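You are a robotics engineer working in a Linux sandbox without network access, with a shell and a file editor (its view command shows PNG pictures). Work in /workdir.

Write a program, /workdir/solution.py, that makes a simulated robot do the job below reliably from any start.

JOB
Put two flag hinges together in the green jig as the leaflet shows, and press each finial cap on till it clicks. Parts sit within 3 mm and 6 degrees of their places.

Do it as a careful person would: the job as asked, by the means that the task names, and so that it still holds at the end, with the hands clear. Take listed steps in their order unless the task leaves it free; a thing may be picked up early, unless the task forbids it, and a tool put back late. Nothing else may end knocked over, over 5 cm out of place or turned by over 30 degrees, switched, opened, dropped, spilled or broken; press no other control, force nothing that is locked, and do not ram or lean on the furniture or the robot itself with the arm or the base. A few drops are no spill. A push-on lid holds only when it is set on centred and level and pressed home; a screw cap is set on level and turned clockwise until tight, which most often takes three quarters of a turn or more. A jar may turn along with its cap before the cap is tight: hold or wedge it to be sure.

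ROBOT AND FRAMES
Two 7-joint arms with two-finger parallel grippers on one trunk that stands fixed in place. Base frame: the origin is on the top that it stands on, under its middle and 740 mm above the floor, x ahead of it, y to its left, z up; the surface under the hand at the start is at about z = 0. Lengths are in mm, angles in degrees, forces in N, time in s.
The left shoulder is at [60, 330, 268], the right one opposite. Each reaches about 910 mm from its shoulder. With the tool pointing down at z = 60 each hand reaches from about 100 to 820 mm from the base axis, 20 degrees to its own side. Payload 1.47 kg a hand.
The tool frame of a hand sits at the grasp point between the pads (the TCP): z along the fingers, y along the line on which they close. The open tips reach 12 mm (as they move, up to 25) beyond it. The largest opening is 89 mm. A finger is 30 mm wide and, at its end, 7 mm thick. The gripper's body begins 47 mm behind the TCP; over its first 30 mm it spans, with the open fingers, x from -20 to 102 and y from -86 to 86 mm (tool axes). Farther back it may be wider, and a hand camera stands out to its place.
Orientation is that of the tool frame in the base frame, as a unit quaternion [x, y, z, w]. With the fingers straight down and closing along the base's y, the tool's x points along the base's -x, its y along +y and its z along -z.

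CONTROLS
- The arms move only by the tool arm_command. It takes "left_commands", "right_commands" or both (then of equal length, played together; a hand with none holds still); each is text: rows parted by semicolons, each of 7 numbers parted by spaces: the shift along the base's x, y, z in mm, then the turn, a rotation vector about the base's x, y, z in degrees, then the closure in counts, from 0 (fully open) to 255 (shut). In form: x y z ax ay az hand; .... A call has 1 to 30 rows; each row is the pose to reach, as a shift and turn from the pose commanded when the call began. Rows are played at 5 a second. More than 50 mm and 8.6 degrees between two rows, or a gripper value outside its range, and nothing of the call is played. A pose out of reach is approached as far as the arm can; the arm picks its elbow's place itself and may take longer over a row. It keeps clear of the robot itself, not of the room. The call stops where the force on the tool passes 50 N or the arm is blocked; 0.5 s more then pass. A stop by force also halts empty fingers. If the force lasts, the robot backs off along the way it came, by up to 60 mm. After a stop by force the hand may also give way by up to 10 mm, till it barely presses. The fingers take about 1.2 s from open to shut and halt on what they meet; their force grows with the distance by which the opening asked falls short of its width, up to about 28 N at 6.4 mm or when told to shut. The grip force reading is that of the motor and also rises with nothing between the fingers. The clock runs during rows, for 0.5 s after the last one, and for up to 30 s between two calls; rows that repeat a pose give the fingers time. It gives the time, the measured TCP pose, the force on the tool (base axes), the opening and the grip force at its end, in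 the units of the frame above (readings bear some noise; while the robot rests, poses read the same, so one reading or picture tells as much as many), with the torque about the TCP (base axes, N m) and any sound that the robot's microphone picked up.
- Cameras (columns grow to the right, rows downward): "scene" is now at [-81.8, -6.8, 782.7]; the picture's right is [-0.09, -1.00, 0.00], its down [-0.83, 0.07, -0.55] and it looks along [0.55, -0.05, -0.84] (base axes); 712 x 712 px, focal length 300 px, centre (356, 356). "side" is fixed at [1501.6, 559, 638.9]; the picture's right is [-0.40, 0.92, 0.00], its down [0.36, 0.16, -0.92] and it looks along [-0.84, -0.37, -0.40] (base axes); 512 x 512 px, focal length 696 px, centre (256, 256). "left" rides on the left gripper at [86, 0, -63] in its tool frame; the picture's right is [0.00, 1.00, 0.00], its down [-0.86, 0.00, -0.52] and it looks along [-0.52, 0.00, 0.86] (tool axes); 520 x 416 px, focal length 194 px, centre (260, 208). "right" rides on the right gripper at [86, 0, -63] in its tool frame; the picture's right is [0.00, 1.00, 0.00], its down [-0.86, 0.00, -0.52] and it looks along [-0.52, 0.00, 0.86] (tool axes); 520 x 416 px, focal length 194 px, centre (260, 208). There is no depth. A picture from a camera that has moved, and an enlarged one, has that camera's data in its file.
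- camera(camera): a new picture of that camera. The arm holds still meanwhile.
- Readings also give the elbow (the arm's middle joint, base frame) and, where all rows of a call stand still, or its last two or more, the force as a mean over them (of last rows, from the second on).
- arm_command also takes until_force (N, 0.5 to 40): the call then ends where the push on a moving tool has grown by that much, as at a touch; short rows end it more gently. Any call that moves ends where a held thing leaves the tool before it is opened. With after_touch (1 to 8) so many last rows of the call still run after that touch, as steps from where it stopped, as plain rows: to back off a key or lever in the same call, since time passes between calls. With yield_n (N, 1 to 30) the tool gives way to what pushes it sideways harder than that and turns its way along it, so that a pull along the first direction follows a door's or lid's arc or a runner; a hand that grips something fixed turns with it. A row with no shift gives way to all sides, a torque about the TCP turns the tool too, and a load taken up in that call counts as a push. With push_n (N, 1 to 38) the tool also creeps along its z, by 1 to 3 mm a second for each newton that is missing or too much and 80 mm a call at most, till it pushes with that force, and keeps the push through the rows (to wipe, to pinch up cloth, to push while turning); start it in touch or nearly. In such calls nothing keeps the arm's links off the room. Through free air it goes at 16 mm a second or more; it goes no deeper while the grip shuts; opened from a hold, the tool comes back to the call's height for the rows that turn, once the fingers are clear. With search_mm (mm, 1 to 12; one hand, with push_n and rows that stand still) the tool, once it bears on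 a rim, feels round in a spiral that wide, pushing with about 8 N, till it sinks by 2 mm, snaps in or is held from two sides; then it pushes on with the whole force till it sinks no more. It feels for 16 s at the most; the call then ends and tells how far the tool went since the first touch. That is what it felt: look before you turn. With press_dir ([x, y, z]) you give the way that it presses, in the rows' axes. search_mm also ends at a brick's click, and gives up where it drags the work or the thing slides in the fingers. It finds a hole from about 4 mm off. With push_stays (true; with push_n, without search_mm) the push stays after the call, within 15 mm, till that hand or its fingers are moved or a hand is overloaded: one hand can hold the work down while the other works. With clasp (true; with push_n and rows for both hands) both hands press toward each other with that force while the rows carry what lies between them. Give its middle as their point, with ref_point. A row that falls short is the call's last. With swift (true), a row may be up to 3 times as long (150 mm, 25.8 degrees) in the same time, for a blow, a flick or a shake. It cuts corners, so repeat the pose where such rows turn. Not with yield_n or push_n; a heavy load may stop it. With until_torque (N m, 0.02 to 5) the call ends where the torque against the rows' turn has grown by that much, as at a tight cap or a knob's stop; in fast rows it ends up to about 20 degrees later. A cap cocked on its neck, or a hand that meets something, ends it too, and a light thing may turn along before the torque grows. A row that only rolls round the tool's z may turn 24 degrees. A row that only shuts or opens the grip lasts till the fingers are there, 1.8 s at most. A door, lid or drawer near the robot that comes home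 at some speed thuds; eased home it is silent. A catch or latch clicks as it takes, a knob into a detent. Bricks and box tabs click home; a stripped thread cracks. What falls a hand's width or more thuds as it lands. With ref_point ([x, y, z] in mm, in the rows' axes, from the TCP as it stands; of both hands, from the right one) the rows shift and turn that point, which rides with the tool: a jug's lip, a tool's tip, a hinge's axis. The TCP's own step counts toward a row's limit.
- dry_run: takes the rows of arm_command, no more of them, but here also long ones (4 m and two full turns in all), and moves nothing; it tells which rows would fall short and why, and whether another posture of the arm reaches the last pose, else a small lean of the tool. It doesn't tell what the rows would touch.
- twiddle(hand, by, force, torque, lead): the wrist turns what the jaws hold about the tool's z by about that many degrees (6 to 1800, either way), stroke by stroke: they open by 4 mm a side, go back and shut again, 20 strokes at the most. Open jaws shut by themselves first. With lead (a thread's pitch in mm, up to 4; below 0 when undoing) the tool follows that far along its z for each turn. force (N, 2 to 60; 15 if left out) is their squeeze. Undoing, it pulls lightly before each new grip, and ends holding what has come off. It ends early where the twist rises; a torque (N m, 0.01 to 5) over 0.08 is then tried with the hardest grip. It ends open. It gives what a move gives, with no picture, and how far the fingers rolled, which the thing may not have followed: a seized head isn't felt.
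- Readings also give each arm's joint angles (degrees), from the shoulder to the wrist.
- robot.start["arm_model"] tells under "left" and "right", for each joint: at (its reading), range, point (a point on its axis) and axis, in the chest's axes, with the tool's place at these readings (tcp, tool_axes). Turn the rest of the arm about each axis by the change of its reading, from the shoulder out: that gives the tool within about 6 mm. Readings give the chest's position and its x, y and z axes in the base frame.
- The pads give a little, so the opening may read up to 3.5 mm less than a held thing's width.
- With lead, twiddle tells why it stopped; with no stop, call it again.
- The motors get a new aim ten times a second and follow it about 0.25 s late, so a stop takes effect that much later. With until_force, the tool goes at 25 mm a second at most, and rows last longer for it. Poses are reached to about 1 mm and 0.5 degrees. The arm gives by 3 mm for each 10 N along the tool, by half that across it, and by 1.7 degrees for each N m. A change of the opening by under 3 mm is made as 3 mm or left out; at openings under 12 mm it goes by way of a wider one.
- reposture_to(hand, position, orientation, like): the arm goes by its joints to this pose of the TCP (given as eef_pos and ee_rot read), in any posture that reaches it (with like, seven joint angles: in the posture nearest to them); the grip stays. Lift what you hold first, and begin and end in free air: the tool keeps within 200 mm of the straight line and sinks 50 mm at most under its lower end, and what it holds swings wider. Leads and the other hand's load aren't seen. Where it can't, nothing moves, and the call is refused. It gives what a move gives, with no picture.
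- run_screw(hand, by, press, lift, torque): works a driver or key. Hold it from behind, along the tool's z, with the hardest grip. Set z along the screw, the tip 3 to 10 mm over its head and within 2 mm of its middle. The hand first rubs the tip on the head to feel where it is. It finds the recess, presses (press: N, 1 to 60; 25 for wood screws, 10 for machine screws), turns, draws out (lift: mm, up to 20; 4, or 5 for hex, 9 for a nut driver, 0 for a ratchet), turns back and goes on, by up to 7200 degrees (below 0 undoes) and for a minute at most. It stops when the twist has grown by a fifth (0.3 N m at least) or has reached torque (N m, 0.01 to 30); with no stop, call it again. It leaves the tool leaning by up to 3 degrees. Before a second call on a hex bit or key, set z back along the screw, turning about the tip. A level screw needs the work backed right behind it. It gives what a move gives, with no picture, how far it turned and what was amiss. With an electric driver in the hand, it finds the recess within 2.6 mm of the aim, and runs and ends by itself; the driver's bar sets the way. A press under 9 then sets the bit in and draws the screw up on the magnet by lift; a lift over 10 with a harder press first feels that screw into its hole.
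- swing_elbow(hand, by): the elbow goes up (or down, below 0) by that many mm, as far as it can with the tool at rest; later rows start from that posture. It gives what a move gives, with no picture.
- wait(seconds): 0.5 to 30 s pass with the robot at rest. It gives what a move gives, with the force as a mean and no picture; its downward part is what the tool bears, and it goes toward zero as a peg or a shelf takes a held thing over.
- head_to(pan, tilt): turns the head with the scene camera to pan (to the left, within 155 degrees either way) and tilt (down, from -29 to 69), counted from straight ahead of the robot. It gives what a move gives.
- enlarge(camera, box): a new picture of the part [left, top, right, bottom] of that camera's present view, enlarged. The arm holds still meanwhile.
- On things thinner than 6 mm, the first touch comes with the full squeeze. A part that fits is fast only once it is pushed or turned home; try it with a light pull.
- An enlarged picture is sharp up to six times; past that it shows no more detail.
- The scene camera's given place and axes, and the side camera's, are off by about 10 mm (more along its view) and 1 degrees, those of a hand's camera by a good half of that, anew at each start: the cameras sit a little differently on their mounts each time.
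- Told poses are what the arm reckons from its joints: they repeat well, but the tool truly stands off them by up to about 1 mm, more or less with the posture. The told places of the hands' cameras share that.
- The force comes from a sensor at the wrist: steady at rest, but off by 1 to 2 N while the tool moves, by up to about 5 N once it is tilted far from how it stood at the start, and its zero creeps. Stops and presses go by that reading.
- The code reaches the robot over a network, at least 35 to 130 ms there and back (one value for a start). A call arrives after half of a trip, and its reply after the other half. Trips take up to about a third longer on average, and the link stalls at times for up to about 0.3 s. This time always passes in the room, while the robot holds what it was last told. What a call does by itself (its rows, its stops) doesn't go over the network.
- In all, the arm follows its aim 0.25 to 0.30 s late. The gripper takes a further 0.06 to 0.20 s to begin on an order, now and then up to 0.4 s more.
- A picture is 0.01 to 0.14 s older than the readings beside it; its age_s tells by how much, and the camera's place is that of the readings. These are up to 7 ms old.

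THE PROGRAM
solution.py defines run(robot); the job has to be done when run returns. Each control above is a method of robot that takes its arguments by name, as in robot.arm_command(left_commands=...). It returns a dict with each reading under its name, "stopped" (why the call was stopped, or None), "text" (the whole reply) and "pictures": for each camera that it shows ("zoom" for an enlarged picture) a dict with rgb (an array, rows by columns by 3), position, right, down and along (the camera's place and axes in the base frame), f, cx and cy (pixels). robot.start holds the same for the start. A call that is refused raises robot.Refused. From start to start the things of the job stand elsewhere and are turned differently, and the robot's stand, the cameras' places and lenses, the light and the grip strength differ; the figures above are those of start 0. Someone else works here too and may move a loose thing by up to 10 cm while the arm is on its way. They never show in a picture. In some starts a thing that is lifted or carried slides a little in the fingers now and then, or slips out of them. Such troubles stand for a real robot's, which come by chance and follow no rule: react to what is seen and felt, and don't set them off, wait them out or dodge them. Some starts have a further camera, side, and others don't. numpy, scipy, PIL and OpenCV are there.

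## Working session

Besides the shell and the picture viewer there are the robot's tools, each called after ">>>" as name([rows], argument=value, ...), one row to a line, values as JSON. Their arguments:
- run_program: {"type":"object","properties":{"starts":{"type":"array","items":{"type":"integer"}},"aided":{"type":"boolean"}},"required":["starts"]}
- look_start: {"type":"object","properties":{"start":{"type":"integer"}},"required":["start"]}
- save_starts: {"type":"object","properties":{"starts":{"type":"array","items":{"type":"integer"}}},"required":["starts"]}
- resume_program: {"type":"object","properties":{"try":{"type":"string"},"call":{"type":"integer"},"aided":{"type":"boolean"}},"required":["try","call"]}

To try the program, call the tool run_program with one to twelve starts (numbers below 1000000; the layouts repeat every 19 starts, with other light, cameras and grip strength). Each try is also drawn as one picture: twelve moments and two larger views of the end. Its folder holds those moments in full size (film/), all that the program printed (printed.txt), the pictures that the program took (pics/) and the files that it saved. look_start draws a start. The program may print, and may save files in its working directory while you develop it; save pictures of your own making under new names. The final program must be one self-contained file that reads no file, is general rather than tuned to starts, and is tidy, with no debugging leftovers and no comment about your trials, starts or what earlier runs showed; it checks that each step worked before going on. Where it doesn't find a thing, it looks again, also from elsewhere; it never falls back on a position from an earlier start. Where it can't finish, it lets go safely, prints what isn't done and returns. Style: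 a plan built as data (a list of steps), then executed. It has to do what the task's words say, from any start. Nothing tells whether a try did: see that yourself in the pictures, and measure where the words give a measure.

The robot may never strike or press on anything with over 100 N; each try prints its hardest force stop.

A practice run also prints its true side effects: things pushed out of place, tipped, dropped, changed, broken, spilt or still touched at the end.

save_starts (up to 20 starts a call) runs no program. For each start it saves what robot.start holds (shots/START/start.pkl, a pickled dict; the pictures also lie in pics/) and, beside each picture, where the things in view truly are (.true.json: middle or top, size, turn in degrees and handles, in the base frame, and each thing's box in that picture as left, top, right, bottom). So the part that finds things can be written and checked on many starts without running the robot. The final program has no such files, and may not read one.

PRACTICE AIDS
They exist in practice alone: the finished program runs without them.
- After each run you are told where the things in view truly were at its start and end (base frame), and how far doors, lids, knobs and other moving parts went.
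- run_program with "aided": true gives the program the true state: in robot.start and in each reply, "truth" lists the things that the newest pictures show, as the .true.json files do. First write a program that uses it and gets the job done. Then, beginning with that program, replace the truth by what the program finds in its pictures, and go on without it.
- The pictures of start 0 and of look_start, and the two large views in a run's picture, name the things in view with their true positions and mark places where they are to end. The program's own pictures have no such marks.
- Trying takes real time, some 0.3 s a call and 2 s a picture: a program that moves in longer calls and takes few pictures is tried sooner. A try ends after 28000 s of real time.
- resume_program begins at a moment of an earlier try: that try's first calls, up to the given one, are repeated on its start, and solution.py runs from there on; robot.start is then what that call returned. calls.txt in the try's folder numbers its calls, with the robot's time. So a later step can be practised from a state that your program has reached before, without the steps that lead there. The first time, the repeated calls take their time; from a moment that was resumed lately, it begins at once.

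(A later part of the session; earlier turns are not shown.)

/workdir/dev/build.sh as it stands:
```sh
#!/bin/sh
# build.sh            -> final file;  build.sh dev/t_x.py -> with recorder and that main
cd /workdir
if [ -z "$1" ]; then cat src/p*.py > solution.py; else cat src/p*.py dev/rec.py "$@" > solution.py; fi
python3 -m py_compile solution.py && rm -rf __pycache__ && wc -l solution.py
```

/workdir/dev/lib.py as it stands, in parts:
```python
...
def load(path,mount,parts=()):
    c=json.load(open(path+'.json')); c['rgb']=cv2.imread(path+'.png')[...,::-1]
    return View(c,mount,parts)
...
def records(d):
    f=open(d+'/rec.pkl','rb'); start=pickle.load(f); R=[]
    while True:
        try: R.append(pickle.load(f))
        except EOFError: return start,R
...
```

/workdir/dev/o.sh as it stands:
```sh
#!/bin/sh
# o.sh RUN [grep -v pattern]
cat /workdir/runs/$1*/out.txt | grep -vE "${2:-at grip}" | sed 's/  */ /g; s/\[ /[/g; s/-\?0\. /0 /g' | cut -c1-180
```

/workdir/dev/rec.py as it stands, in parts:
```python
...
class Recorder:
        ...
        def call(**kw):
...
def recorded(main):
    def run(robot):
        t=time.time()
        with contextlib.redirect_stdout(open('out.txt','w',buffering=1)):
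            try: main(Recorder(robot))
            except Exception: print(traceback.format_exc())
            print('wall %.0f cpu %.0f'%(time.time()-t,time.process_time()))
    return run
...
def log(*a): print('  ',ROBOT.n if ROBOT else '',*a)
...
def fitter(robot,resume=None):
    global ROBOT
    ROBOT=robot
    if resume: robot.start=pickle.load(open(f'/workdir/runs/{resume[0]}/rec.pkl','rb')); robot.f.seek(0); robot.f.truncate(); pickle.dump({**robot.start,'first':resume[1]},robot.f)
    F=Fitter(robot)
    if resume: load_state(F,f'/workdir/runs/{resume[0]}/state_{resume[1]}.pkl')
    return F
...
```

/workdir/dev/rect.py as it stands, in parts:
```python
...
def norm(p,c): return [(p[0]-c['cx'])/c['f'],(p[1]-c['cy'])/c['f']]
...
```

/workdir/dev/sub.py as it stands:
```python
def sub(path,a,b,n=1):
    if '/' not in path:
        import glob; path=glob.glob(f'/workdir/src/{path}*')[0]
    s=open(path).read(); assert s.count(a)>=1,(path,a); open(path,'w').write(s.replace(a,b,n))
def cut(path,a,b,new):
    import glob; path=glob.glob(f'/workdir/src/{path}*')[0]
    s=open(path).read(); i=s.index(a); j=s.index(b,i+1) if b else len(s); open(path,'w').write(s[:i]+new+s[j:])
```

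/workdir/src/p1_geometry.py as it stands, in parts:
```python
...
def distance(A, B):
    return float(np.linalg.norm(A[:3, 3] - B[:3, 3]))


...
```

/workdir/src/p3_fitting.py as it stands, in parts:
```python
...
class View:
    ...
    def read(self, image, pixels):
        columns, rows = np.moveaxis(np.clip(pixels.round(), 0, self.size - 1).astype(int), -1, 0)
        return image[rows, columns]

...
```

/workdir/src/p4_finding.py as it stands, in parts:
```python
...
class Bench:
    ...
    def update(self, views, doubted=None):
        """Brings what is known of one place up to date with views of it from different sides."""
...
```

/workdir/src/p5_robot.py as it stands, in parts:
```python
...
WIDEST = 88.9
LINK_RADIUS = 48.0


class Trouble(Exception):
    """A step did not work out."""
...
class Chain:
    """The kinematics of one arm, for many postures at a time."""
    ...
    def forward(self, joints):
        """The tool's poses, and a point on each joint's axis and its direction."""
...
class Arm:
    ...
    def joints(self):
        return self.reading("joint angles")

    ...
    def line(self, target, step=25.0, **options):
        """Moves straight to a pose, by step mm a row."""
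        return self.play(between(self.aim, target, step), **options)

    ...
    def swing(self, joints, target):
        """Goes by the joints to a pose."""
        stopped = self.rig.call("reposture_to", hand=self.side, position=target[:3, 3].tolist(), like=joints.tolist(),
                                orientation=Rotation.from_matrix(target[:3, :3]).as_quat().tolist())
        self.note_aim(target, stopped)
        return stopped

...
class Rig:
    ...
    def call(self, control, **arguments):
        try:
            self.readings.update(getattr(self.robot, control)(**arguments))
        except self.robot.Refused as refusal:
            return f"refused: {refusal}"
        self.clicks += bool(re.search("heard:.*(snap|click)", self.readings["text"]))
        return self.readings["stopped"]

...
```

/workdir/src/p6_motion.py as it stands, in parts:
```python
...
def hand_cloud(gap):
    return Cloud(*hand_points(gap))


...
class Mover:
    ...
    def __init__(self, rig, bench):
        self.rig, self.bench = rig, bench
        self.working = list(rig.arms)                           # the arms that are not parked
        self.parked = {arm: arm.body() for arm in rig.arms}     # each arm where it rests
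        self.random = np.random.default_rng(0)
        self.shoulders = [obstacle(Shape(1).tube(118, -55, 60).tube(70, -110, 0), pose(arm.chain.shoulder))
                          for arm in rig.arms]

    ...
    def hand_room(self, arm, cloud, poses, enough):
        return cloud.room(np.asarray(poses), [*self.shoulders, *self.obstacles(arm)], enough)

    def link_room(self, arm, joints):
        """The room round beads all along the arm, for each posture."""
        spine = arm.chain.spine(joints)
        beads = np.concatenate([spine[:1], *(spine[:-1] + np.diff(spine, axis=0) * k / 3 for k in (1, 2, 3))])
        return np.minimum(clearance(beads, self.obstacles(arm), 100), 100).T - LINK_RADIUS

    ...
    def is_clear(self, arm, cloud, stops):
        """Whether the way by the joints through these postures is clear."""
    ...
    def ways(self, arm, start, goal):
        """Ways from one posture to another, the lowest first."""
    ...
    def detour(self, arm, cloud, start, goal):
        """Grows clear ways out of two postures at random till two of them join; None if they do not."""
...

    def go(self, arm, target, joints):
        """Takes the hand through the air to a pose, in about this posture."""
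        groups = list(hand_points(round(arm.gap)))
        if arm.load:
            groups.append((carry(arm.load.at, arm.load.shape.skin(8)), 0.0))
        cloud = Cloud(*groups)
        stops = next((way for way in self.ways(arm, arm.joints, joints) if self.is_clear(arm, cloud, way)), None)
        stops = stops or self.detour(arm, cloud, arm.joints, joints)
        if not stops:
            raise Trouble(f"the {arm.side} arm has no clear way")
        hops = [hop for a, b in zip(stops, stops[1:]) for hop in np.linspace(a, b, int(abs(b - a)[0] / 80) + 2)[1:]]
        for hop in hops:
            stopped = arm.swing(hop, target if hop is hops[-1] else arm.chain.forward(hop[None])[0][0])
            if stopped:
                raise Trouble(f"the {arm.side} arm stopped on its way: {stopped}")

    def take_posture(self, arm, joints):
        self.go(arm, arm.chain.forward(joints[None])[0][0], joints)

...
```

View /workdir/runs/022_start0/film.png

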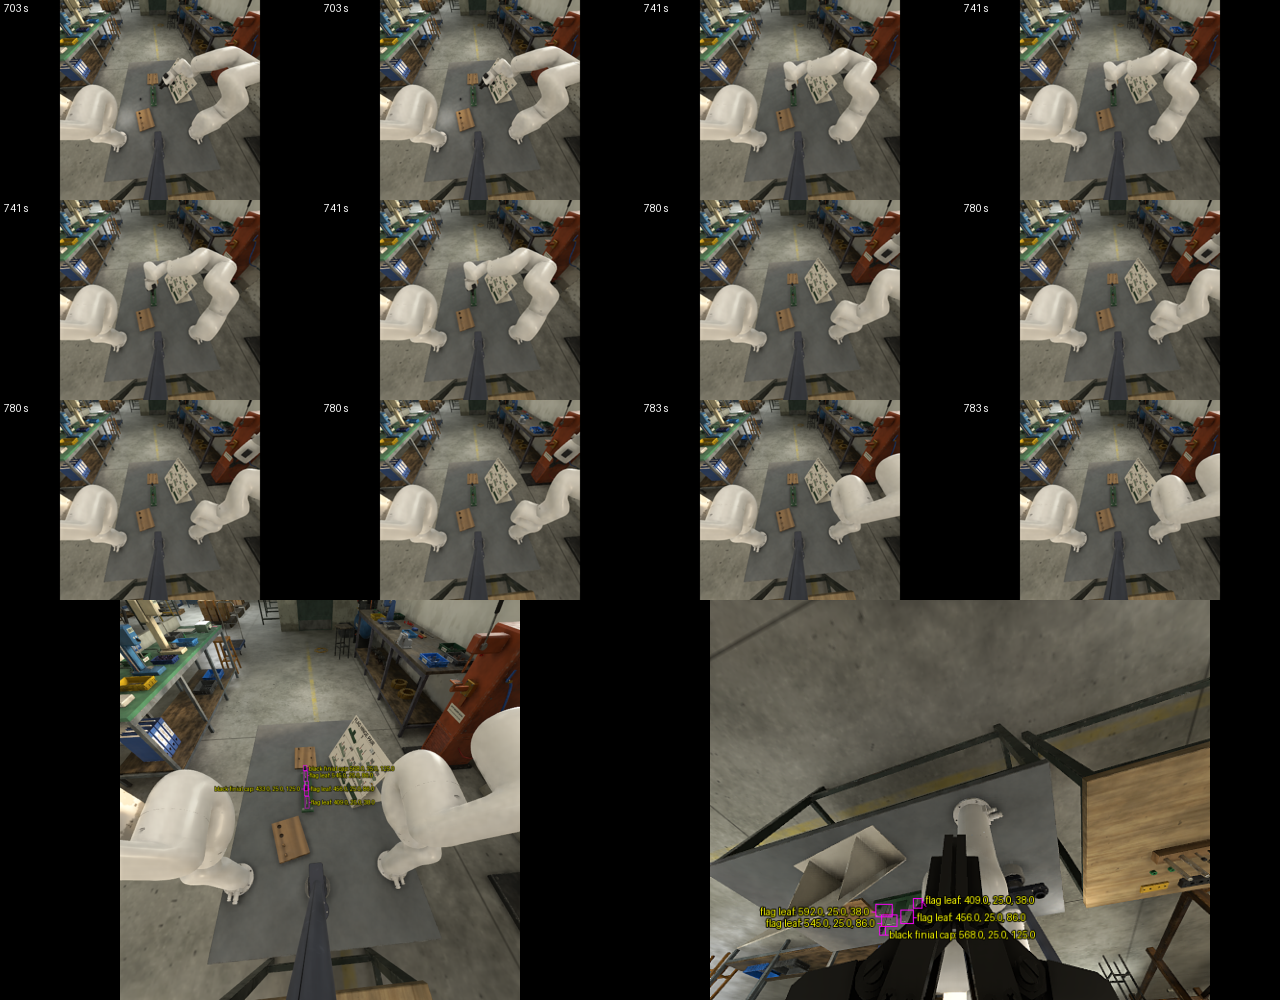

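```bash
cd /workdir; echo 'run=recorded(job)' > dev/t_job.py; sh dev/build.sh dev/t_job.py; df -h /workdir | tail -1; du -sh runs
```

```text
2550 solution.py
/dev/vda        252G  3.2G   79G   4% /
1.5G	runs
```

>>> run_program(starts=[1,2,3,4], aided=true)

```text
start 1: the program ran to its end; ended at 782 s after 414 calls; force stops 0; side effects: none; picture: runs/023_start1/film.png
truly, at the start (base frame, mm): headed hinge pin middle [612.0, 298.0, 60.0], turned 6.0 degrees; flag leaf middle [167.0, 87.0, 29.0], turned -43.0 degrees; flag leaf middle [251.0, -76.0, 26.0], turned -69.0 degrees; red thrust ring middle [632.0, 519.0, 4.0], turned -152.0 degrees; brass washer middle [713.0, 309.0, 28.0], turned 6.0 degrees; headed hinge pin middle [662.0, 303.0, 60.0], turned 6.0 degrees; flag leaf middle [190.0, -128.0, 20.0], turned 162.0 degrees; flag leaf middle [125.0, -70.0, 20.0], turned 176.0 degrees; red thrust ring middle [457.0, 306.0, 4.0], turned -4.0 degrees; brass washer middle [761.0, 314.0, 28.0], turned 6.0 degrees; black finial cap middle [690.0, 346.0, 25.0], turned 159.0 degrees; black finial cap middle [585.0, 192.0, 9.0], turned 97.0 degrees; flag hinge pair leaflet middle [349.0, 420.0, 133.0], turned 46.0 degrees; wooden leaf board middle [233.0, 30.0, 13.0], turned 29.0 degrees
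truly, at the end (base frame, mm): headed hinge pin middle [491.0, 243.0, 64.0], turned 1.0 degrees; flag leaf middle [507.0, 259.0, 38.0], turned 45.0 degrees; flag leaf middle [378.0, 130.0, 38.0], turned -135.0 degrees; red thrust ring middle [395.0, 146.0, 62.0], turned 135.0 degrees; brass washer middle [491.0, 242.0, 108.0], turned -45.0 degrees; headed hinge pin middle [395.0, 146.0, 64.0], turned -32.0 degrees; flag leaf middle [411.0, 163.0, 86.0], turned 45.0 degrees; flag leaf middle [474.0, 226.0, 86.0], turned -136.0 degrees; red thrust ring middle [491.0, 243.0, 62.0], turned -70.0 degrees; brass washer middle [395.0, 146.0, 108.0], turned -45.0 degrees; black finial cap middle [395.0, 146.0, 125.0], turned 75.0 degrees; black finial cap middle [491.0, 243.0, 125.0], turned 85.0 degrees; flag hinge pair leaflet middle [349.0, 420.0, 133.0], turned 46.0 degrees

start 2: the program ran to its end; ended at 1872 s after 961 calls; force stops 0; side effects: none; picture: runs/023_start2/film.png
truly, at the start (base frame, mm): headed hinge pin middle [227.0, 65.0, 60.0], turned -117.0 degrees; flag leaf middle [218.0, 719.0, 20.0], turned -141.0 degrees; flag leaf middle [380.0, 582.0, 20.0], turned 36.0 degrees; red thrust ring middle [395.0, 388.0, 4.0], turned -49.0 degrees; brass washer middle [181.0, -26.0, 28.0], turned -117.0 degrees; headed hinge pin middle [204.0, 20.0, 60.0], turned -117.0 degrees; flag leaf middle [146.0, 266.0, 20.0], turned -128.0 degrees; flag leaf middle [214.0, 342.0, 20.0], turned -90.0 degrees; red thrust ring middle [333.0, 375.0, 4.0], turned -73.0 degrees; brass washer middle [159.0, -69.0, 28.0], turned -117.0 degrees; black finial cap middle [178.0, 211.0, 9.0], turned 37.0 degrees; black finial cap middle [167.0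, 146.0, 9.0], turned 159.0 degrees; flag hinge pair leaflet middle [552.0, 230.0, 133.0], turned -90.0 degrees; wooden leaf board middle [275.0, 580.0, 13.0], turned -90.0 degrees; wooden pin board middle [225.0, -15.0, 17.0], turned -117.0 degrees
truly, at the end (base frame, mm): headed hinge pin middle [275.0, 369.0, 64.0], turned -75.0 degrees; flag leaf middle [275.0, 209.0, 38.0], turned -90.0 degrees; flag leaf middle [275.0, 392.0, 38.0], turned 90.0 degrees; red thrust ring middle [275.0, 369.0, 62.0], turned -107.0 degrees; brass washer middle [275.0, 369.0, 108.0], turned -75.0 degrees; headed hinge pin middle [275.0, 233.0, 64.0], turned -134.0 degrees; flag leaf middle [275.0, 256.0, 86.0], turned 90.0 degrees; flag leaf middle [275.0, 345.0, 86.0], turned -90.0 degrees; red thrust ring middle [275.0, 232.0, 62.0], turned -68.0 degrees; brass washer middle [275.0, 233.0, 108.0], turned 163.0 degrees; black finial cap middle [275.0, 369.0, 125.0], turned -94.0 degrees; black finial cap middle [275.0, 233.0, 125.0], turned 45.0 degrees

start 3: the program ran to its end; ended at 888 s after 442 calls; force stops 0; side effects: wj hinge cap1 is still touched; picture: runs/023_start3/film.png
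truly, at the start (base frame, mm): headed hinge pin middle [177.0, 170.0, 60.0], turned -140.0 degrees; flag leaf middle [651.0, 549.0, 20.0], turned 124.0 degrees; flag leaf middle [566.0, 410.0, 20.0], turned 47.0 degrees; red thrust ring middle [8.0, 152.0, 4.0], turned -172.0 degrees; brass washer middle [99.0, 104.0, 28.0], turned -140.0 degrees; headed hinge pin middle [139.0, 138.0, 60.0], turned -140.0 degrees; flag leaf middle [355.0, 415.0, 20.0], turned 151.0 degrees; flag leaf middle [374.0, 224.0, 20.0], turned 173.0 degrees; red thrust ring middle [91.0, -61.0, 4.0], turned -157.0 degrees; brass washer middle [63.0, 73.0, 28.0], turned -140.0 degrees; black finial cap middle [219.0, 180.0, 16.0], turned -119.0 degrees; black finial cap middle [239.0, 303.0, 9.0], turned -108.0 degrees; flag hinge pair leaflet middle [595.0, 170.0, 133.0], turned -142.0 degrees; wooden pin board middle [145.0, 97.0, 17.0], turned -140.0 degrees; wooden leaf board middle [534.0, 499.0, 13.0], turned -135.0 degrees
truly, at the end (base frame, mm): headed hinge pin middle [384.0, 348.0, 64.0], turned -135.0 degrees; flag leaf middle [305.0, 270.0, 86.0], turned 45.0 degrees; flag leaf middle [271.0, 237.0, 38.0], turned -135.0 degrees; red thrust ring middle [385.0, 349.0, 62.0], turned 140.0 degrees; brass washer middle [384.0, 349.0, 108.0], turned -15.0 degrees; headed hinge pin middle [288.0, 253.0, 64.0], turned -149.0 degrees; flag leaf middle [401.0, 365.0, 38.0], turned 45.0 degrees; flag leaf middle [368.0, 332.0, 86.0], turned -135.0 degrees; red thrust ring middle [288.0, 253.0, 62.0], turned -164.0 degrees; brass washer middle [288.0, 254.0, 108.0], turned -149.0 degrees; black finial cap middle [384.0, 348.0, 126.0], turned -72.0 degrees; black finial cap middle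 [292.0, 473.0, 426.0], turned -59.0 degrees

start 4: the program ran to its end; ended at 671 s after 302 calls; force stops 0; side effects: wj hinge upper1 is still touched; picture: runs/023_start4/film.png
truly, at the start (base frame, mm): headed hinge pin middle [259.0, -505.0, 60.0], turned -87.0 degrees; flag leaf middle [97.0, -10.0, 32.0], turned 36.0 degrees; flag leaf middle [227.0, 31.0, 20.0], turned -89.0 degrees; red thrust ring middle [374.0, -207.0, 4.0], turned 171.0 degrees; brass washer middle [264.0, -607.0, 28.0], turned -87.0 degrees; headed hinge pin middle [261.0, -555.0, 60.0], turned -87.0 degrees; flag leaf middle [342.0, -155.0, 20.0], turned -167.0 degrees; flag leaf middle [255.0, -78.0, 12.0], turned 180.0 degrees; red thrust ring middle [339.0, -353.0, 4.0], turned -154.0 degrees; brass washer middle [267.0, -654.0, 28.0], turned -87.0 degrees; black finial cap middle [168.0, -664.0, 9.0], turned -11.0 degrees; black finial cap middle [265.0, -353.0, 26.0], turned 78.0 degrees; wooden pin board middle [298.0, -575.0, 17.0], turned -87.0 degrees
truly, at the end (base frame, mm): headed hinge pin middle [275.0, -231.0, 64.0], turned -30.0 degrees; flag leaf middle [275.0, -391.0, 38.0], turned -90.0 degrees; flag leaf middle [275.0, -255.0, 86.0], turned -90.0 degrees; red thrust ring middle [275.0, -231.0, 62.0], turned 66.0 degrees; brass washer middle [264.0, -606.0, 28.0], turned -87.0 degrees; headed hinge pin middle [275.0, -367.0, 64.0], turned -77.0 degrees; flag leaf middle [275.0, -208.0, 38.0], turned 90.0 degrees; flag leaf middle [14.0, -602.0, 422.0], turned 16.0 degrees; red thrust ring middle [275.0, -367.0, 62.0], turned -147.0 degrees; brass washer middle [267.0, -654.0, 28.0], turned -87.0 degrees; black finial cap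 middle [168.0, -664.0, 9.0], turned -11.0 degrees; black finial cap middle [394.0, 30.0, 9.0], turned 57.0 degrees
```

```bash
cd /workdir; cat > dev/s.sh <<'E'
#!/bin/sh
# s.sh RUN : what went amiss
for d in /workdir/runs/$1*; do echo "## $(basename $d) $(grep -c ' transfer ' $d/out.txt) transfers; $(tail -1 $d/out.txt)"; grep -E "Trying|SLID|SEARCHED|RESULT|REFUSED|Error|File " $d/out.txt | sed 's/  */ /g; s/\[ /[/g; s/Trying to //; s/ in its place//' | cut -c1-150 | uniq -c | sed 's/^ *1 //' | head -${2:-14}; grep -oE "^[0-9]+ .*(heard: [a-z ,]*|leant[a-z ]*|left the tool|slid[a-z ]*)" $d/cmds.txt | sed -E 's/^([0-9]+) .*(heard: [a-z ,]*|leant[a-z ]*|left the tool|slid[a-z ]*)/\1 \2/' | tr '\n' ';'; echo; done
E
sh dev/s.sh 023
```

```text
## 023_start1 15 transfers; wall 877 cpu 207
 230 SLID [-2.1 0.1 -0.4] [-0.2 -0.4 -0.1] 0.89
 247 SLID [-1.9 0.1 -0.1] [-0.1 -0.5 -0.1] 0.87
REFUSED reposture_to it found no way there; nothing moved
 304 SLID [-2.3 0.3 1.5] [-0.1 0.3 0.1] 0.56
 306 SLID [-0.4 -0. 0.3] [-0. -1.8 0. ] 0.58
put the cap of hinge 1: the left arm stopped on its way: refused: it found no way there; nothing moved.
 325 SLID [-2.6 0.1 0.5] [0. -1.5 0.2] 0.57
 327 SLID [0. -0.1 0. ] [-0.6 -0.1 0.6] 0.58
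 342 SLID [1. -0. -0.8] [-0.1 2.6 0.1] 0.52
put the cap of hinge 2: the cap is not seen where it was.
 371 SLID [0.3 -0. -0.7] [0.2 1.6 -0.2] 0.58
RESULT ok 781.6 clicks 2
388 heard: snap;401 heard: snap;
## 023_start2 21 transfers; wall 1999 cpu 622
      2 REFUSED reposture_to it found no way there; nothing moved
put the lower leaf of hinge 1: the left arm stopped on its way: refused: it found no way there; nothing moved.
 198 SLID [-0.6 -0. 3.9] [0. -4.3 -0.3] 0.79
 236 SLID [0.5 -0. 2.5] [-0.2 -0.3 0.1] 0.75
put the upper leaf of hinge 1: the leaf does not come to rest where it should.
REFUSED reposture_to it found no way there; nothing moved
 400 SLID [-2.1 -0. 0.8] [-0. 3.1 0. ] 0.61
put the cap of hinge 1: the right arm stopped on its way: refused: it found no way there; nothing moved.
REFUSED reposture_to it found no way there; nothing moved
 425 SLID [-0.2 -0.3 2.2] [0.1 1. -0.1] 0.65
put the cap of hinge 1: the left arm stopped on its way: refused: it found no way there; nothing moved.
put the cap of hinge 1: the left arm stopped on its way: stopped (left hand): the held thing left the tool; the commanded pose is now the measured one
 540 SLID [-1.4 -0.3 2.7] [0.3 -0.6 -0.7] 0.61
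 542 SLID [0.2 -0. -0.2] [0. -0.5 -0.1] 0.60
443 left the tool;925 heard: snap;945 heard: snap;
## 023_start3 15 transfers; wall 1001 cpu 270
 124 SLID [-12.1 -0.3 21.3] [0. 36.7 0. ] 0.86
make room for the hinges: the cap has slid too far in the fingers.
put the thrust ring of hinge 2: the fingers did not close on the thrust ring.
 391 SLID [-2.9 -0. 0.5] [0. -1.3 0. ] 0.58
 393 SLID [-0. -0.1 -0. ] [-0.4 -0.1 0.3] 0.57
      2 REFUSED reposture_to it found no way there; nothing moved
put the cap of hinge 2: the left arm stopped on its way: refused: it found no way there; nothing moved.
REFUSED reposture_to it found no way there; nothing moved
put the cap of hinge 2: the left arm stopped on its way: refused: it found no way there; nothing moved.
REFUSED reposture_to it found no way there; nothing moved
put the cap of hinge 2: the left arm stopped on its way: refused: it found no way there; nothing moved.
REFUSED reposture_to it found no way there; nothing moved
put the cap of hinge 2: the left arm stopped on its way: refused: it found no way there; nothing moved.
REFUSED reposture_to it found no way there; nothing moved

## 023_start4 9 transfers; wall 737 cpu 218
 134 SLID [-0.1 0.1 1. ] [-0. -0. 0.3] 0.60
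 156 SEARCHED [1.3 0.1 0.5]
 174 SEARCHED [-0.1 1.1 -0.5]
 192 SLID [1.5 -0. 1.2] [-0. 0.2 0.1] 0.80
      2 REFUSED reposture_to it found no way there; nothing moved
put the upper leaf of hinge 2: the right arm stopped on its way: refused: it found no way there; nothing moved.
REFUSED reposture_to it found no way there; nothing moved
put the upper leaf of hinge 2: the right arm stopped on its way: refused: it found no way there; nothing moved.
REFUSED reposture_to it found no way there; nothing moved
put the upper leaf of hinge 2: the right arm stopped on its way: refused: it found no way there; nothing moved.
REFUSED reposture_to it found no way there; nothing moved
put the upper leaf of hinge 2: the right arm stopped on its way: refused: it found no way there; nothing moved.
REFUSED reposture_to it found no way there; nothing moved
put the upper leaf of hinge 2: the right arm stopped on its way: refused: it found no way there; nothing moved.
```

```bash
cd /workdir; cat > dev/e_ref.py <<'E'
exec(open('/workdir/dev/lib.py').read())
np.set_printoptions(precision=0)
def moves(pat):
  out=[]
  for d in sorted(glob.glob(f'/workdir/runs/{pat}*')):
    f=d+'/moves.pkl'
    if not os.path.exists(f):
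        st,R=records(d); rd=dict(st); n=st.get('first',0); M=[]
        for name,kw,r in R:
            if name=='reposture_to': h=kw['hand']; M.append((n,h,np.array(rd[h+'_joint angles']),np.array(kw['like']),None if isinstance(r,str) else np.array(r[h+'_joint angles']),rd[h+'_finger_gap'],rd[h+'_gripper_force'],None if isinstance(r,str) else r['time_s']-rd['time_s']))
            if not isinstance(r,str): n+=1; rd.update({k:v for k,v in r.items() if k!='pictures'})
        pickle.dump(M,open(f,'wb'))
    st=pickle.load(open(d+'/rec.pkl','rb')); C={s:Chain(st,s) for s in('left','right')}
    out+=[(os.path.basename(d),C[m[1]],*m) for m in pickle.load(open(f,'rb'))]
  return out
def stats(c,a,b):
    J=np.linspace(a,b,30); P=c.forward(J)[0][:,:3,3]; L=np.linspace(P[0],P[-1],30)
    return np.linalg.norm(P[:,None]-L,axis=2).min(1).max(),min(P[0,2],P[-1,2])-P[:,2].min(),P[0],P[-1]
if __name__=='__main__':
  seen=set(); ok=[]
  for d,c,n,h,a,b,e,gap,gf,dt in moves(sys.argv[1]):
    s=stats(c,a,b)
    if e is None:
        k=(d,*np.round(a/5),*np.round(b/5))
        if k not in seen: print(d,n,h[0],a,b,'dev %.0f sink %.0f'%s[:2],s[2],s[3],gap,gf)
        seen.add(k)
    else: ok.append((*s[:2],np.abs(e-b).max()))
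  ok=np.array(ok); print(len(ok),np.sort(ok,0)[-12:].T)
E
python3 dev/e_ref.py 023 | sed 's/\. / /g; s/  */ /g'
```

```text
023_start1 300 l [ -7 16 -0 127 117 25 -138.] [-11 -7 -0 138 47 57 65.] dev 47 sink 0 [626 370 114.] [478 290 185.] 17.6 28.2
023_start2 26 r [ 49 7 -2 63 0 111 125.] [76 22 -0 64 -4 87 31.] dev 26 sink 0 [370 3 499.] [221 246 386.] 88.3 0.2
023_start2 156 l [ 22 57 -83 101 45 96 144.] [ -40 -37 -1 151 17 82 -135.] dev 50 sink 27 [415 610 141.] [273 422 218.] 2.9 25.1
023_start2 398 r [ 34 -4 44 148 -142 11 154.] [ 78 -34 0 111 0 103 154.] dev 225 sink 0 [141 92 107.] [114 -63 446.] 17.9 27.8
023_start2 423 l [ 11 17 45 138 -135 38 144.] [ 3 -24 44 142 -42 2 63.] dev 31 sink 0 [386 -81 94.] [386 -81 320.] 17.9 27.5
023_start3 429 l [-118 26 81 146 3 75 -144.] [-128 -56 62 120 29 144 158.] dev 85 sink 0 [271 370 96.] [271 370 320.] 28.0 27.7
023_start3 429 l [-118 26 81 146 3 75 -144.] [-100 -34 0 111 0 103 -90.] dev 141 sink 4 [271 370 96.] [ 13 598 446.] 28.0 27.7
023_start3 429 l [-118 26 81 146 3 75 -144.] [-75 -34 0 111 0 103 -90.] dev 118 sink 4 [271 370 96.] [131 593 446.] 28.0 27.7
023_start3 429 l [-118 26 81 146 3 75 -144.] [-50 -34 0 111 0 103 -90.] dev 102 sink 4 [271 370 96.] [235 538 446.] 28.0 27.7
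023_start4 290 r [ 62 20 1 112 -10 86 -26.] [ 54 46 0 84 -28 96 153.] dev 8 sink 0 [268 -19 117.] [425 -33 70.] 64.8 26.6
023_start4 290 r [ 62 20 1 112 -10 86 -26.] [ 60 33 0 108 -45 77 146.] dev 6 sink 0 [268 -19 117.] [417 -29 70.] 64.8 26.6
727 [[120 120 125 127 138 139 139 144 159 178 187 258.]
 [ 7 8 9 12 13 14 16 20 26 34 45 84.]
 [ 10 10 11 11 12 13 15 15 16 17 20 34.]]
```

```bash
cd /workdir; cat > dev/t_ref.py <<'E'
CASES={'023_start4':(290,[54,46,0,84,-28,96,153]),'023_start3':(429,[-128,-56,62,120,29,144,158]),'023_start1':(300,[-11,-7,0,138,47,57,65])}
def main(robot):
    import glob
    now=robot.start; n,goal=CASES[CASE]
    m=max(k for k in (int(f.split('_')[-1][:-4]) for f in glob.glob(f'/workdir/runs/{CASE}/state_*')) if k<=n)
    F=fitter(robot,(CASE,m)); F.rig.call('wait',seconds=0.5); arm=F.rig.arms[CASE[-1]=='4']; M=F.mover; a=arm.joints; b=np.array(goal,float)
    for q in np.linspace(a,b,13)[1:]:
        at=arm.chain.forward(q[None])[0]
        r=arm.swing(q,at[0]); print(q.round(),at[0,:3,3].round(),'hand %.0f link %.0f'%(M.hand_room(arm,hand_cloud(round(arm.gap)),at,100)[0],M.link_room(arm,q[None]).min()),r and r[:10],np.abs(arm.joints-q).max().round())
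run=recorded(main)
E
(echo "CASE='023_start4'"; cat dev/t_ref.py) > /tmp/t.py; sh dev/build.sh /tmp/t.py; sh dev/o.sh 023_start4 | sed -n '/== 2[67].* upper leaf of hinge 2/,$p' | head -14
```

```text
2560 solution.py
```

>>> resume_program(try="runs/023_start4", call=290)

```text
start 4: the program ran to its end; ended at 677 s after 13 calls; force stops 0; side effects: wj hinge upper1 is still touched; picture: runs/024_start4/film.png
truly, at the start (base frame, mm): headed hinge pin middle [259.0, -505.0, 60.0], turned -87.0 degrees; flag leaf middle [97.0, -10.0, 32.0], turned 36.0 degrees; flag leaf middle [227.0, 31.0, 20.0], turned -89.0 degrees; red thrust ring middle [374.0, -207.0, 4.0], turned 171.0 degrees; brass washer middle [264.0, -607.0, 28.0], turned -87.0 degrees; headed hinge pin middle [261.0, -555.0, 60.0], turned -87.0 degrees; flag leaf middle [342.0, -155.0, 20.0], turned -167.0 degrees; flag leaf middle [255.0, -78.0, 12.0], turned 180.0 degrees; red thrust ring middle [339.0, -353.0, 4.0], turned -154.0 degrees; brass washer middle [267.0, -654.0, 28.0], turned -87.0 degrees; black finial cap middle [168.0, -664.0, 9.0], turned -11.0 degrees; black finial cap middle [265.0, -353.0, 26.0], turned 78.0 degrees; wooden pin board middle [298.0, -575.0, 17.0], turned -87.0 degrees
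truly, at the end (base frame, mm): headed hinge pin middle [275.0, -231.0, 64.0], turned -30.0 degrees; flag leaf middle [275.0, -391.0, 38.0], turned -90.0 degrees; flag leaf middle [275.0, -255.0, 86.0], turned -90.0 degrees; red thrust ring middle [275.0, -231.0, 62.0], turned 66.0 degrees; brass washer middle [264.0, -606.0, 28.0], turned -87.0 degrees; headed hinge pin middle [275.0, -367.0, 64.0], turned -77.0 degrees; flag leaf middle [275.0, -208.0, 38.0], turned 90.0 degrees; flag leaf middle [423.0, -54.0, 59.0], turned 0.0 degrees; red thrust ring middle [275.0, -367.0, 62.0], turned -147.0 degrees; brass washer middle [267.0, -654.0, 28.0], turned -87.0 degrees; black finial cap middle [168.0, -664.0, 9.0], turned -11.0 degrees; black finial cap middle [394.0, 30.0, 9.0], turned 57.0 degrees; wooden leaf board middle [161.0, -54.0, 13.0], turned -75.0 degrees; flag hinge pair leaflet middle [556.0, -396.0, 133.0], turned -75.0 degrees
```

```bash
cd /workdir; sh dev/o.sh 024;  (echo "CASE='023_start1'"; cat dev/t_ref.py) > /tmp/t.py; sh dev/build.sh /tmp/t.py
```

```text
[61. 22. 1. 109. -12. 86. -11.] [281. -18. 113.] hand 79 link 33 None 2.0
[60 24. 1. 107. -13. 87. 4.] [294. -18. 110.] hand 78 link 33 None 1.0
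[60 26. 1. 105. -15. 88. 19.] [308. -17. 107.] hand 70 link 33 None 1.0
[59. 29. 1. 103. -16. 89. 34.] [321. -17. 103.] hand 62 link 33 None 1.0
[59. 31. 1. 100 -18. 90 49.] [334. -18. 99.] hand 57 link 33 None 1.0
[58. 33. 0 98. -19. 91. 64.] [347. -19. 95.] hand 51 link 33 None 0.0
[57. 35. 0 96. -21. 92. 79.] [360 -20 91.] hand 42 link 33 None 0.0
[57. 37. 0 93. -22. 92. 94.] [373. -22. 87.] hand 38 link 33 None 0.0
[56. 39. 0 91. -24. 93. 108.] [386. -24. 83.] hand 40 link 33 None 1.0
[55. 42. 0 89. -25. 94. 123.] [398. -26. 79.] hand 41 link 33 None 1.0
[55. 44. 0 86. -27. 95. 138.] [411. -29. 74.] hand 43 link 33 None 1.0
[54. 46. 0 84. -28. 96. 153.] [423. -33. 70.] hand 47 link 33 None 0.0
wall 12 cpu 1
2560 solution.py
```

>>> resume_program(try="runs/023_start1", call=300)

```text
start 1: the program ran to its end; ended at 621 s after 13 calls; force stops 0; side effects: wj hinge cap0 is still touched; picture: runs/025_start1/film.png
truly, at the start (base frame, mm): headed hinge pin middle [612.0, 298.0, 60.0], turned 6.0 degrees; flag leaf middle [167.0, 87.0, 29.0], turned -43.0 degrees; flag leaf middle [251.0, -76.0, 26.0], turned -69.0 degrees; red thrust ring middle [632.0, 519.0, 4.0], turned -152.0 degrees; brass washer middle [713.0, 309.0, 28.0], turned 6.0 degrees; headed hinge pin middle [662.0, 303.0, 60.0], turned 6.0 degrees; flag leaf middle [190.0, -128.0, 20.0], turned 162.0 degrees; flag leaf middle [125.0, -70.0, 20.0], turned 176.0 degrees; red thrust ring middle [457.0, 306.0, 4.0], turned -4.0 degrees; brass washer middle [761.0, 314.0, 28.0], turned 6.0 degrees; black finial cap middle [690.0, 346.0, 25.0], turned 159.0 degrees; black finial cap middle [585.0, 192.0, 9.0], turned 97.0 degrees; flag hinge pair leaflet middle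 [349.0, 420.0, 133.0], turned 46.0 degrees; wooden leaf board middle [233.0, 30.0, 13.0], turned 29.0 degrees
truly, at the end (base frame, mm): headed hinge pin middle [491.0, 243.0, 64.0], turned 1.0 degrees; flag leaf middle [507.0, 259.0, 38.0], turned 45.0 degrees; flag leaf middle [378.0, 130.0, 38.0], turned -135.0 degrees; red thrust ring middle [395.0, 146.0, 62.0], turned 135.0 degrees; brass washer middle [491.0, 243.0, 108.0], turned -45.0 degrees; headed hinge pin middle [395.0, 146.0, 64.0], turned -32.0 degrees; flag leaf middle [411.0, 163.0, 86.0], turned 45.0 degrees; flag leaf middle [474.0, 226.0, 86.0], turned -135.0 degrees; red thrust ring middle [491.0, 243.0, 62.0], turned -70.0 degrees; brass washer middle [395.0, 146.0, 108.0], turned -45.0 degrees; black finial cap middle [482.0, 268.0, 180.0], turned 114.0 degrees; black finial cap middle [585.0, 192.0, 9.0], turned 97.0 degrees; flag hinge pair leaflet middle [349.0, 420.0, 133.0], turned 46.0 degrees; wooden pin board middle [680.0, 340.0, 17.0], turned 6.0 degrees; wooden leaf board middle [233.0, 30.0, 13.0], turned 29.0 degrees
```

```bash
cd /workdir; sh dev/o.sh 025
```

```text
[-8. 14. 0 128. 111. 28. -121.] [625. 361. 128.] hand 72 link 33 None 1.0
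[-8. 12. 0 129. 105. 30 -104.] [622. 350 140.] hand 76 link 33 None 2.0
[-8. 10 0 130 100 33. -87.] [617. 340 152.] hand 82 link 33 None 2.0
[-8. 8. 0 131. 94. 36. -70.] [609. 329. 161.] hand 89 link 33 None 2.0
[-9. 7. 0 131. 88. 38. -53.] [598. 319. 169.] hand 96 link 33 None 2.0
[-9. 5. 0 132. 82. 41. -36.] [586. 310 176.] hand 100 link 33 None 2.0
[-9. 3. 0 133. 76. 44. -19.] [572. 301. 181.] hand 86 link 33 None 2.0
[-10 1. 0 134. 70 46. -2.] [555. 295. 184.] hand 73 link 33 None 1.0
[-10 -1. 0 135. 65. 49. 14.] [537. 290 185.] hand 61 link 33 None 1.0
[-10 -3. 0 136. 59. 52. 31.] [518. 287. 186.] hand 53 link 33 None 1.0
[-11. -5. 0 137. 53. 54. 48.] [498. 286. 185.] hand 49 link 33 None 1.0
[-11. -7. 0 138. 47. 57. 65.] [477. 288. 184.] hand 48 link 33 None 2.0
wall 14 cpu 1
```

```bash
cd /workdir; python3 - <<'E'
exec(open('/workdir/dev/sub.py').read())
sub('p6','''    def go(self, arm, target, joints):''','''    def hop(self, arm, joints, target=None):
        """Swings to a posture; where the robot refuses that, by shorter swings, or at last gently along a line."""
        target = arm.chain.forward(joints[None])[0][0] if target is None else target
        size = np.abs(joints - arm.joints)
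        stopped = REFUSED if size[0] > 80 else arm.swing(joints, target)
        if stopped == REFUSED and size.max() > 16:
            self.hop(arm, (arm.joints + joints) / 2)
            if np.abs(joints - arm.joints).max() < 0.8 * size.max():
                return self.hop(arm, joints, target)
        elif stopped == REFUSED:
            stopped = arm.line(target, until_force=8) or distance(arm.at, target) > 10 and "it fell short"
            log("LINE instead", stopped)
        if stopped:
            raise Trouble(f"the {arm.side} arm stopped on its way: {stopped}")

    def go(self, arm, target, joints):''')
cut('p6','''        stops = next((way for way''','''    def take_posture''','''        usual = () if self.balked is arm else self.ways(arm, arm.joints, joints)
        stops = next((way for way in usual if self.is_clear(arm, cloud, way)), None)
        stops = stops or self.detour(arm, cloud, arm.joints, joints)
        self.balked = arm if stops else None
        if not stops:
            raise Trouble(f"the {arm.side} arm has no clear way")
        for stop in stops[1:-1]:
            self.hop(arm, stop)
        self.hop(arm, joints, target)
        self.balked = None

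''')
sub('p6','''        self.random = np''','''        self.balked = None                                      # the arm whose last way was cut short
        self.random = np''')
sub('p5','''        except self.robot.Refused as refusal:
            return f"refused: {refusal}"''','''        except self.robot.Refused:
            return REFUSED''')
sub('p5','LINK_RADIUS = 48.0\n','LINK_RADIUS = 48.0\nREFUSED = "the robot refused the move"\n')
E
sh dev/o.sh 023_start2 'at grip|sight|bear|off|REFUSED|TROUBLE' | awk '/== .* lower leaf of hinge 1/{p=1} p' | head -96 | cut -c1-165
```

```text
== 146 put the lower leaf of hinge 1 in its place 320.8
 146 transfer left leaf [379.1 581.5 20 ] tilt 0 s8.4 w 3 14 hold [24.4 0 37.7] tilts 23 22 cost 13.3 to [274. 368. 38.] cpu 168
 160 load [0.1 0 0.1] [0.1 0 -0.2] 0.70 | loose [-1.1 0 2.1] [0 0.3 -0.4] 0.80 gap 2.9
 162 lowered 0.5 of 0 [0.5 0.4 0.8]
 168 examined leaf [476.9 547.4 20 ] tilt 0 s7.7 True
Trying to put the lower leaf of hinge 1 in its place: the left arm stopped on its way: refused: it found no way there; nothing moved.
== 168 put the lower leaf of hinge 1 in its place 368.2
 168 transfer left leaf [476.9 547.4 20 ] tilt 0 s7.7 w 3 14 hold [44.7 0 46.2] tilts 22 22 cost 12.2 to [274. 368. 38.] cpu 178
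 179 load [0.7 -0.1 0.4] [0.1 0.1 -0.1] 0.76 | loose [0.5 -0.2 1. ] [0.2 0.2 0 ] 0.79 gap 2.9
 180 aim [1.8 -0.5 0.1] 0.00
 183 lowered -0.3 of 101 [-0.2 1.1 1.2]
 186 check [-0.6 0.9 -0.1] [-0.1 -0.1 0.1] 0.89
== 186 put the lower leaf of hinge 2 in its place 407.4
 186 transfer left leaf [217.7 718.4 20 ] tilt 0 s8.0 w 3 14 hold [27.1 0 33.2] tilts 15 15 cost 9.3 to [274. 232. 38.] cpu 184
 198 load [2.4 -0.2 2.4] [-1.2 -0.4 1.2] 0.55 | loose [-0.5 0 3.7] [0 -4.3 -0.3] 0.76 gap 2.9
 198 SLID [-0.6 0 3.9] [0 -4.3 -0.3] 0.79
 200 load [0 0 -0.] [0 -0.1 0 ] 0.76 | loose [0.2 0 -0.5] [0 -0.2 0 ] 0.77 gap 2.9
 201 aim [-0.3 -0.6 0 ] 0.66
 204 lowered -1.1 of 101 [0.4 0.4 1.2]
 207 check [0.1 -0.4 0 ] [0 0.1 0.1] 0.90
== 207 put the thrust ring of hinge 1 in its place 446.8
 207 transfer left thrust ring [393.8 387.4 4. ] tilt 0 s13.1 w 22 33 hold [12. 0 22.3] tilts -15 -15 cost 10.0 to [274. 368. 62.] cpu 194
 219 load [-0.2 0 -0.2] [0 0 0.] 0.74 | loose [0.1 0 -0.5] [0 0.1 0 ] 0.74 gap 21.8
 220 aim [-0.3 -0.5 0.4] 0.81
 222 lowered 0.2 of 61 [-0.1 0.7 0.8]
 225 check [-0.2 0 0.1] [0.5 0.3 0.7] 0.74
== 225 put the thrust ring of hinge 2 in its place 483.6
 225 transfer left thrust ring [331.8 375.7 4. ] tilt 0 s16.1 w 22 33 hold [13. 0 21.6] tilts -30 -30 cost 15.0 to [274. 232. 62.] cpu 199
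 236 load [0.2 -0.1 0.2] [0.3 0 -0.3] 0.45 | loose [-2.4 0 4. ] [-0.5 3.2 0.3] 0.53 gap 21.8
 236 SLID [0.5 0 2.5] [-0.2 -0.3 0.1] 0.75
 238 load [0 0 0.] [0 0.3 0 ] 0.72 | loose [0.1 0 0 ] [0 0.4 0 ] 0.72 gap 21.8
 239 aim [-0.5 -0.4 0.6] 0.79
 241 lowered 0.2 of 61 [0.4 0.4 1.4]
 244 check [-0.2 -0.4 0.3] [0 0.1 0 ] 0.74
== 244 put the upper leaf of hinge 1 in its place 515.3
 244 transfer left leaf [213.2 341.7 20 ] tilt 0 s6.3 w 18 29 hold [9.4 0 31.4] tilts -38 -38 cost 22.7 to [274. 368. 86.] cpu 204
 259 load [0.1 0 0.1] [0.4 0.3 -0.4] 0.74 | loose [1.7 0 -1.6] [0 0.9 0 ] 0.75 gap 17.9
 260 aim [0.3 -0.1 0.2] 0.91
 262 lowered 54.3 of 53 [0.3 0.9 1.4]
 266 load [0.1 0 0.1] [0 0.4 0.1] 0.77 | loose [1.4 0 -0.8] [-0.2 1. 0.2] 0.88 gap 17.9
 267 aim [0.2 -0.3 0.4] 0.86
 269 lowered 54.4 of 53 [0.5 1. 1.7]
 273 load [0.1 0 0.1] [0.1 0.3 -0.1] 0.79 | loose [1.2 0 -0.8] [0 0.8 0.1] 0.84 gap 17.9
 274 aim [0.1 -0.2 0.4] 0.91
 276 lowered 54.0 of 53 [0 1. 1.4]
 282 load [0 0 0.] [-0.6 0.1 0.7] 0.73 | loose [1.4 0 -1. ] [0 0.3 0 ] 0.82 gap 17.9
 284 lowered 0.8 of 0 [0 1. 1.7]
 290 examined leaf [459.8 -141.3 20 ] tilt 0 s8.3 True
Trying to put the upper leaf of hinge 1 in its place: the leaf does not come to rest where it should.
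== 290 put the upper leaf of hinge 1 in its place 580.8
 290 transfer right leaf [459.8 -141.3 20 ] tilt 0 s8.3 w 3 14 hold [27.1 0 33.2] tilts 15 15 cost 9.1 to [274. 368. 86.] cpu 214
 305 load [-0.3 -0.1 -0.3] [0 0 0.1] 0.82 | loose [-0.5 -0.1 0.1] [0 0.1 0 ] 0.83 gap 2.9
 306 aim [0.2 0.8 -0.1] 0.75
 308 lowered 0.2 of 53 [0.2 -0.3 0.5]
 311 check [-0.2 0.7 -0.1] [0 -0.1 0.1] 0.81
== 311 put the upper leaf of hinge 2 in its place 627.6
 311 transfer right leaf [145.6 265.9 20 ] tilt 0 s10.5 w 64.8 75.8 hold [-2.9 -23.4 19.9] tilts -30 -30 cost 20.6 to [478. -120 20.] cpu 225
 324 load [0.1 0.1 0.1] [-0.2 -0.4 0.2] 0.71 | loose [-0.6 0 0.6] [0 -0.2 0.4] 0.71 gap 64.6
 326 lowered 0.6 of 0 [0.3 0 0.6]
 328 transfer right leaf [454.7 -119.6 20 ] tilt 0 s0.0 w 3 14 hold [36.8 0 16.2] tilts -15 -15 cost 5.7 to [274. 232. 86.] cpu 228
 339 load [-0.3 0 -0.2] [-0.1 -0.2 0.1] 0.77 | loose [-0.4 0 -0.1] [0 -0.8 0 ] 0.82 gap 2.9
 340 aim [0.6 0.6 0.4] 0.79
 342 lowered 0.7 of 53 [0.5 0.4 0.5]
 345 check [0.3 0.1 0.1] [0 -0.2 -0.2] 0.87
== 345 put the washer of hinge 1 in its place 697.5
 345 transfer left washer [179.5 -26. 28. ] tilt 0 s0.0 w 22 33 hold [1. 0 20.8] tilts -8 -8 cost 10.1 to [274. 368. 108.] cpu 236
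 362 load [0.5 -0.1 0.6] [-0.1 0.7 0.1] 0.87 | loose [-0.6 -0.1 1.6] [-0.1 0.4 0 ] 0.89 gap 21.1
 363 aim [-0.1 -0.4 0.3] 0.66
 365 lowered -0.3 of 13 [-0.3 1. 1.5]
 368 check [0.4 -0.1 -0.1] [0.4 0.3 0.7] 0.81
== 368 put the washer of hinge 2 in its place 745.8
 368 transfer left washer [157.7 -68.9 28. ] tilt 0 s0.0 w 22 33 hold [1. 0 20.8] tilts -8 -8 cost 8.6 to [274. 232. 108.] cpu 242
 380 load [0.2 0 0.2] [0.1 0.3 -0.1] 0.85 | loose [-0.7 -0.1 1. ] [0.1 -0.1 0 ] 0.86 gap 21.1
 381 aim [-0.8 0.3 0.2] 0.73
 383 lowered -0.3 of 13 [0.2 0.9 1.8]
 386 check [-0.3 -0.2 -0.2] [-0.1 -1.4 2.2] 0.85
== 386 put the cap of hinge 1 in its place 778.6
 386 transfer right cap [166.8 146. 8.8] tilt 90 s11.4 w 18 29 hold [-12.9 0 18.4] tilts 45 -45 cost 21.5 to [274. 368. 126.] cpu 245
 400 load [-0.7 0.2 -0.8] [-0.1 -0.1 0.1] 0.55 | loose [-2.1 0 0.8] [0 3.1 0 ] 0.61 gap 17.9
 400 SLID [-2.1 0 0.8] [0 3.1 0 ] 0.61
 402 load [0 0 0.] [0 0.2 0 ] 0.60 | loose [0.1 0 0 ] [0 0.3 0 ] 0.59 gap 17.9
 404 lowered -1.4 of 0 [0 0.8 0.7]
 410 examined cap [452.8 -118.7 8.6] tilt 102 s9.9 True
Trying to put the cap of hinge 1 in its place: the right arm stopped on its way: refused: it found no way there; nothing moved.
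== 410 put the cap of hinge 1 in its place 822.8
 410 transfer left cap [452.8 -118.7 8.6] tilt 102 s9.9 w 18 29 hold [-12.9 0 17.9] tilts 57 -45 cost 21.8 to [274. 368. 126.] cpu 250
 425 load [0.9 -0.3 1.2] [0 0.2 0 ] 0.60 | loose [-0.2 -0.3 2.2] [0.1 1. -0.1] 0.65 gap 17.9
 425 SLID [-0.2 -0.3 2.2] [0.1 1. -0.1] 0.65
 427 lowered -0.8 of 0 [-0.1 0.5 1.8]
 433 examined cap [454.3 -117.2 8.8] tilt 90 s10.9 True
Trying to put the cap of hinge 1 in its place: the left arm stopped on its way: refused: it found no way there; nothing moved.
== 433 put the cap of hinge 1 in its place 863.0
 433 transfer left cap [454.3 -117.2 8.8] tilt 90 s10.9 w 18 29 hold [-12.9 0 18.4] tilts 45 -45 cost 15.9 to [274. 368. 126.] cpu 255
 471 examined cap [159.6 -64.9 30 ] tilt 0 s3.4 False
 486 examined cap [180.9 -22. 27.5] tilt 31 s3.5 False
 515 examined cap [159.7 -64.3 30 ] tilt 0 s3.3 False
```

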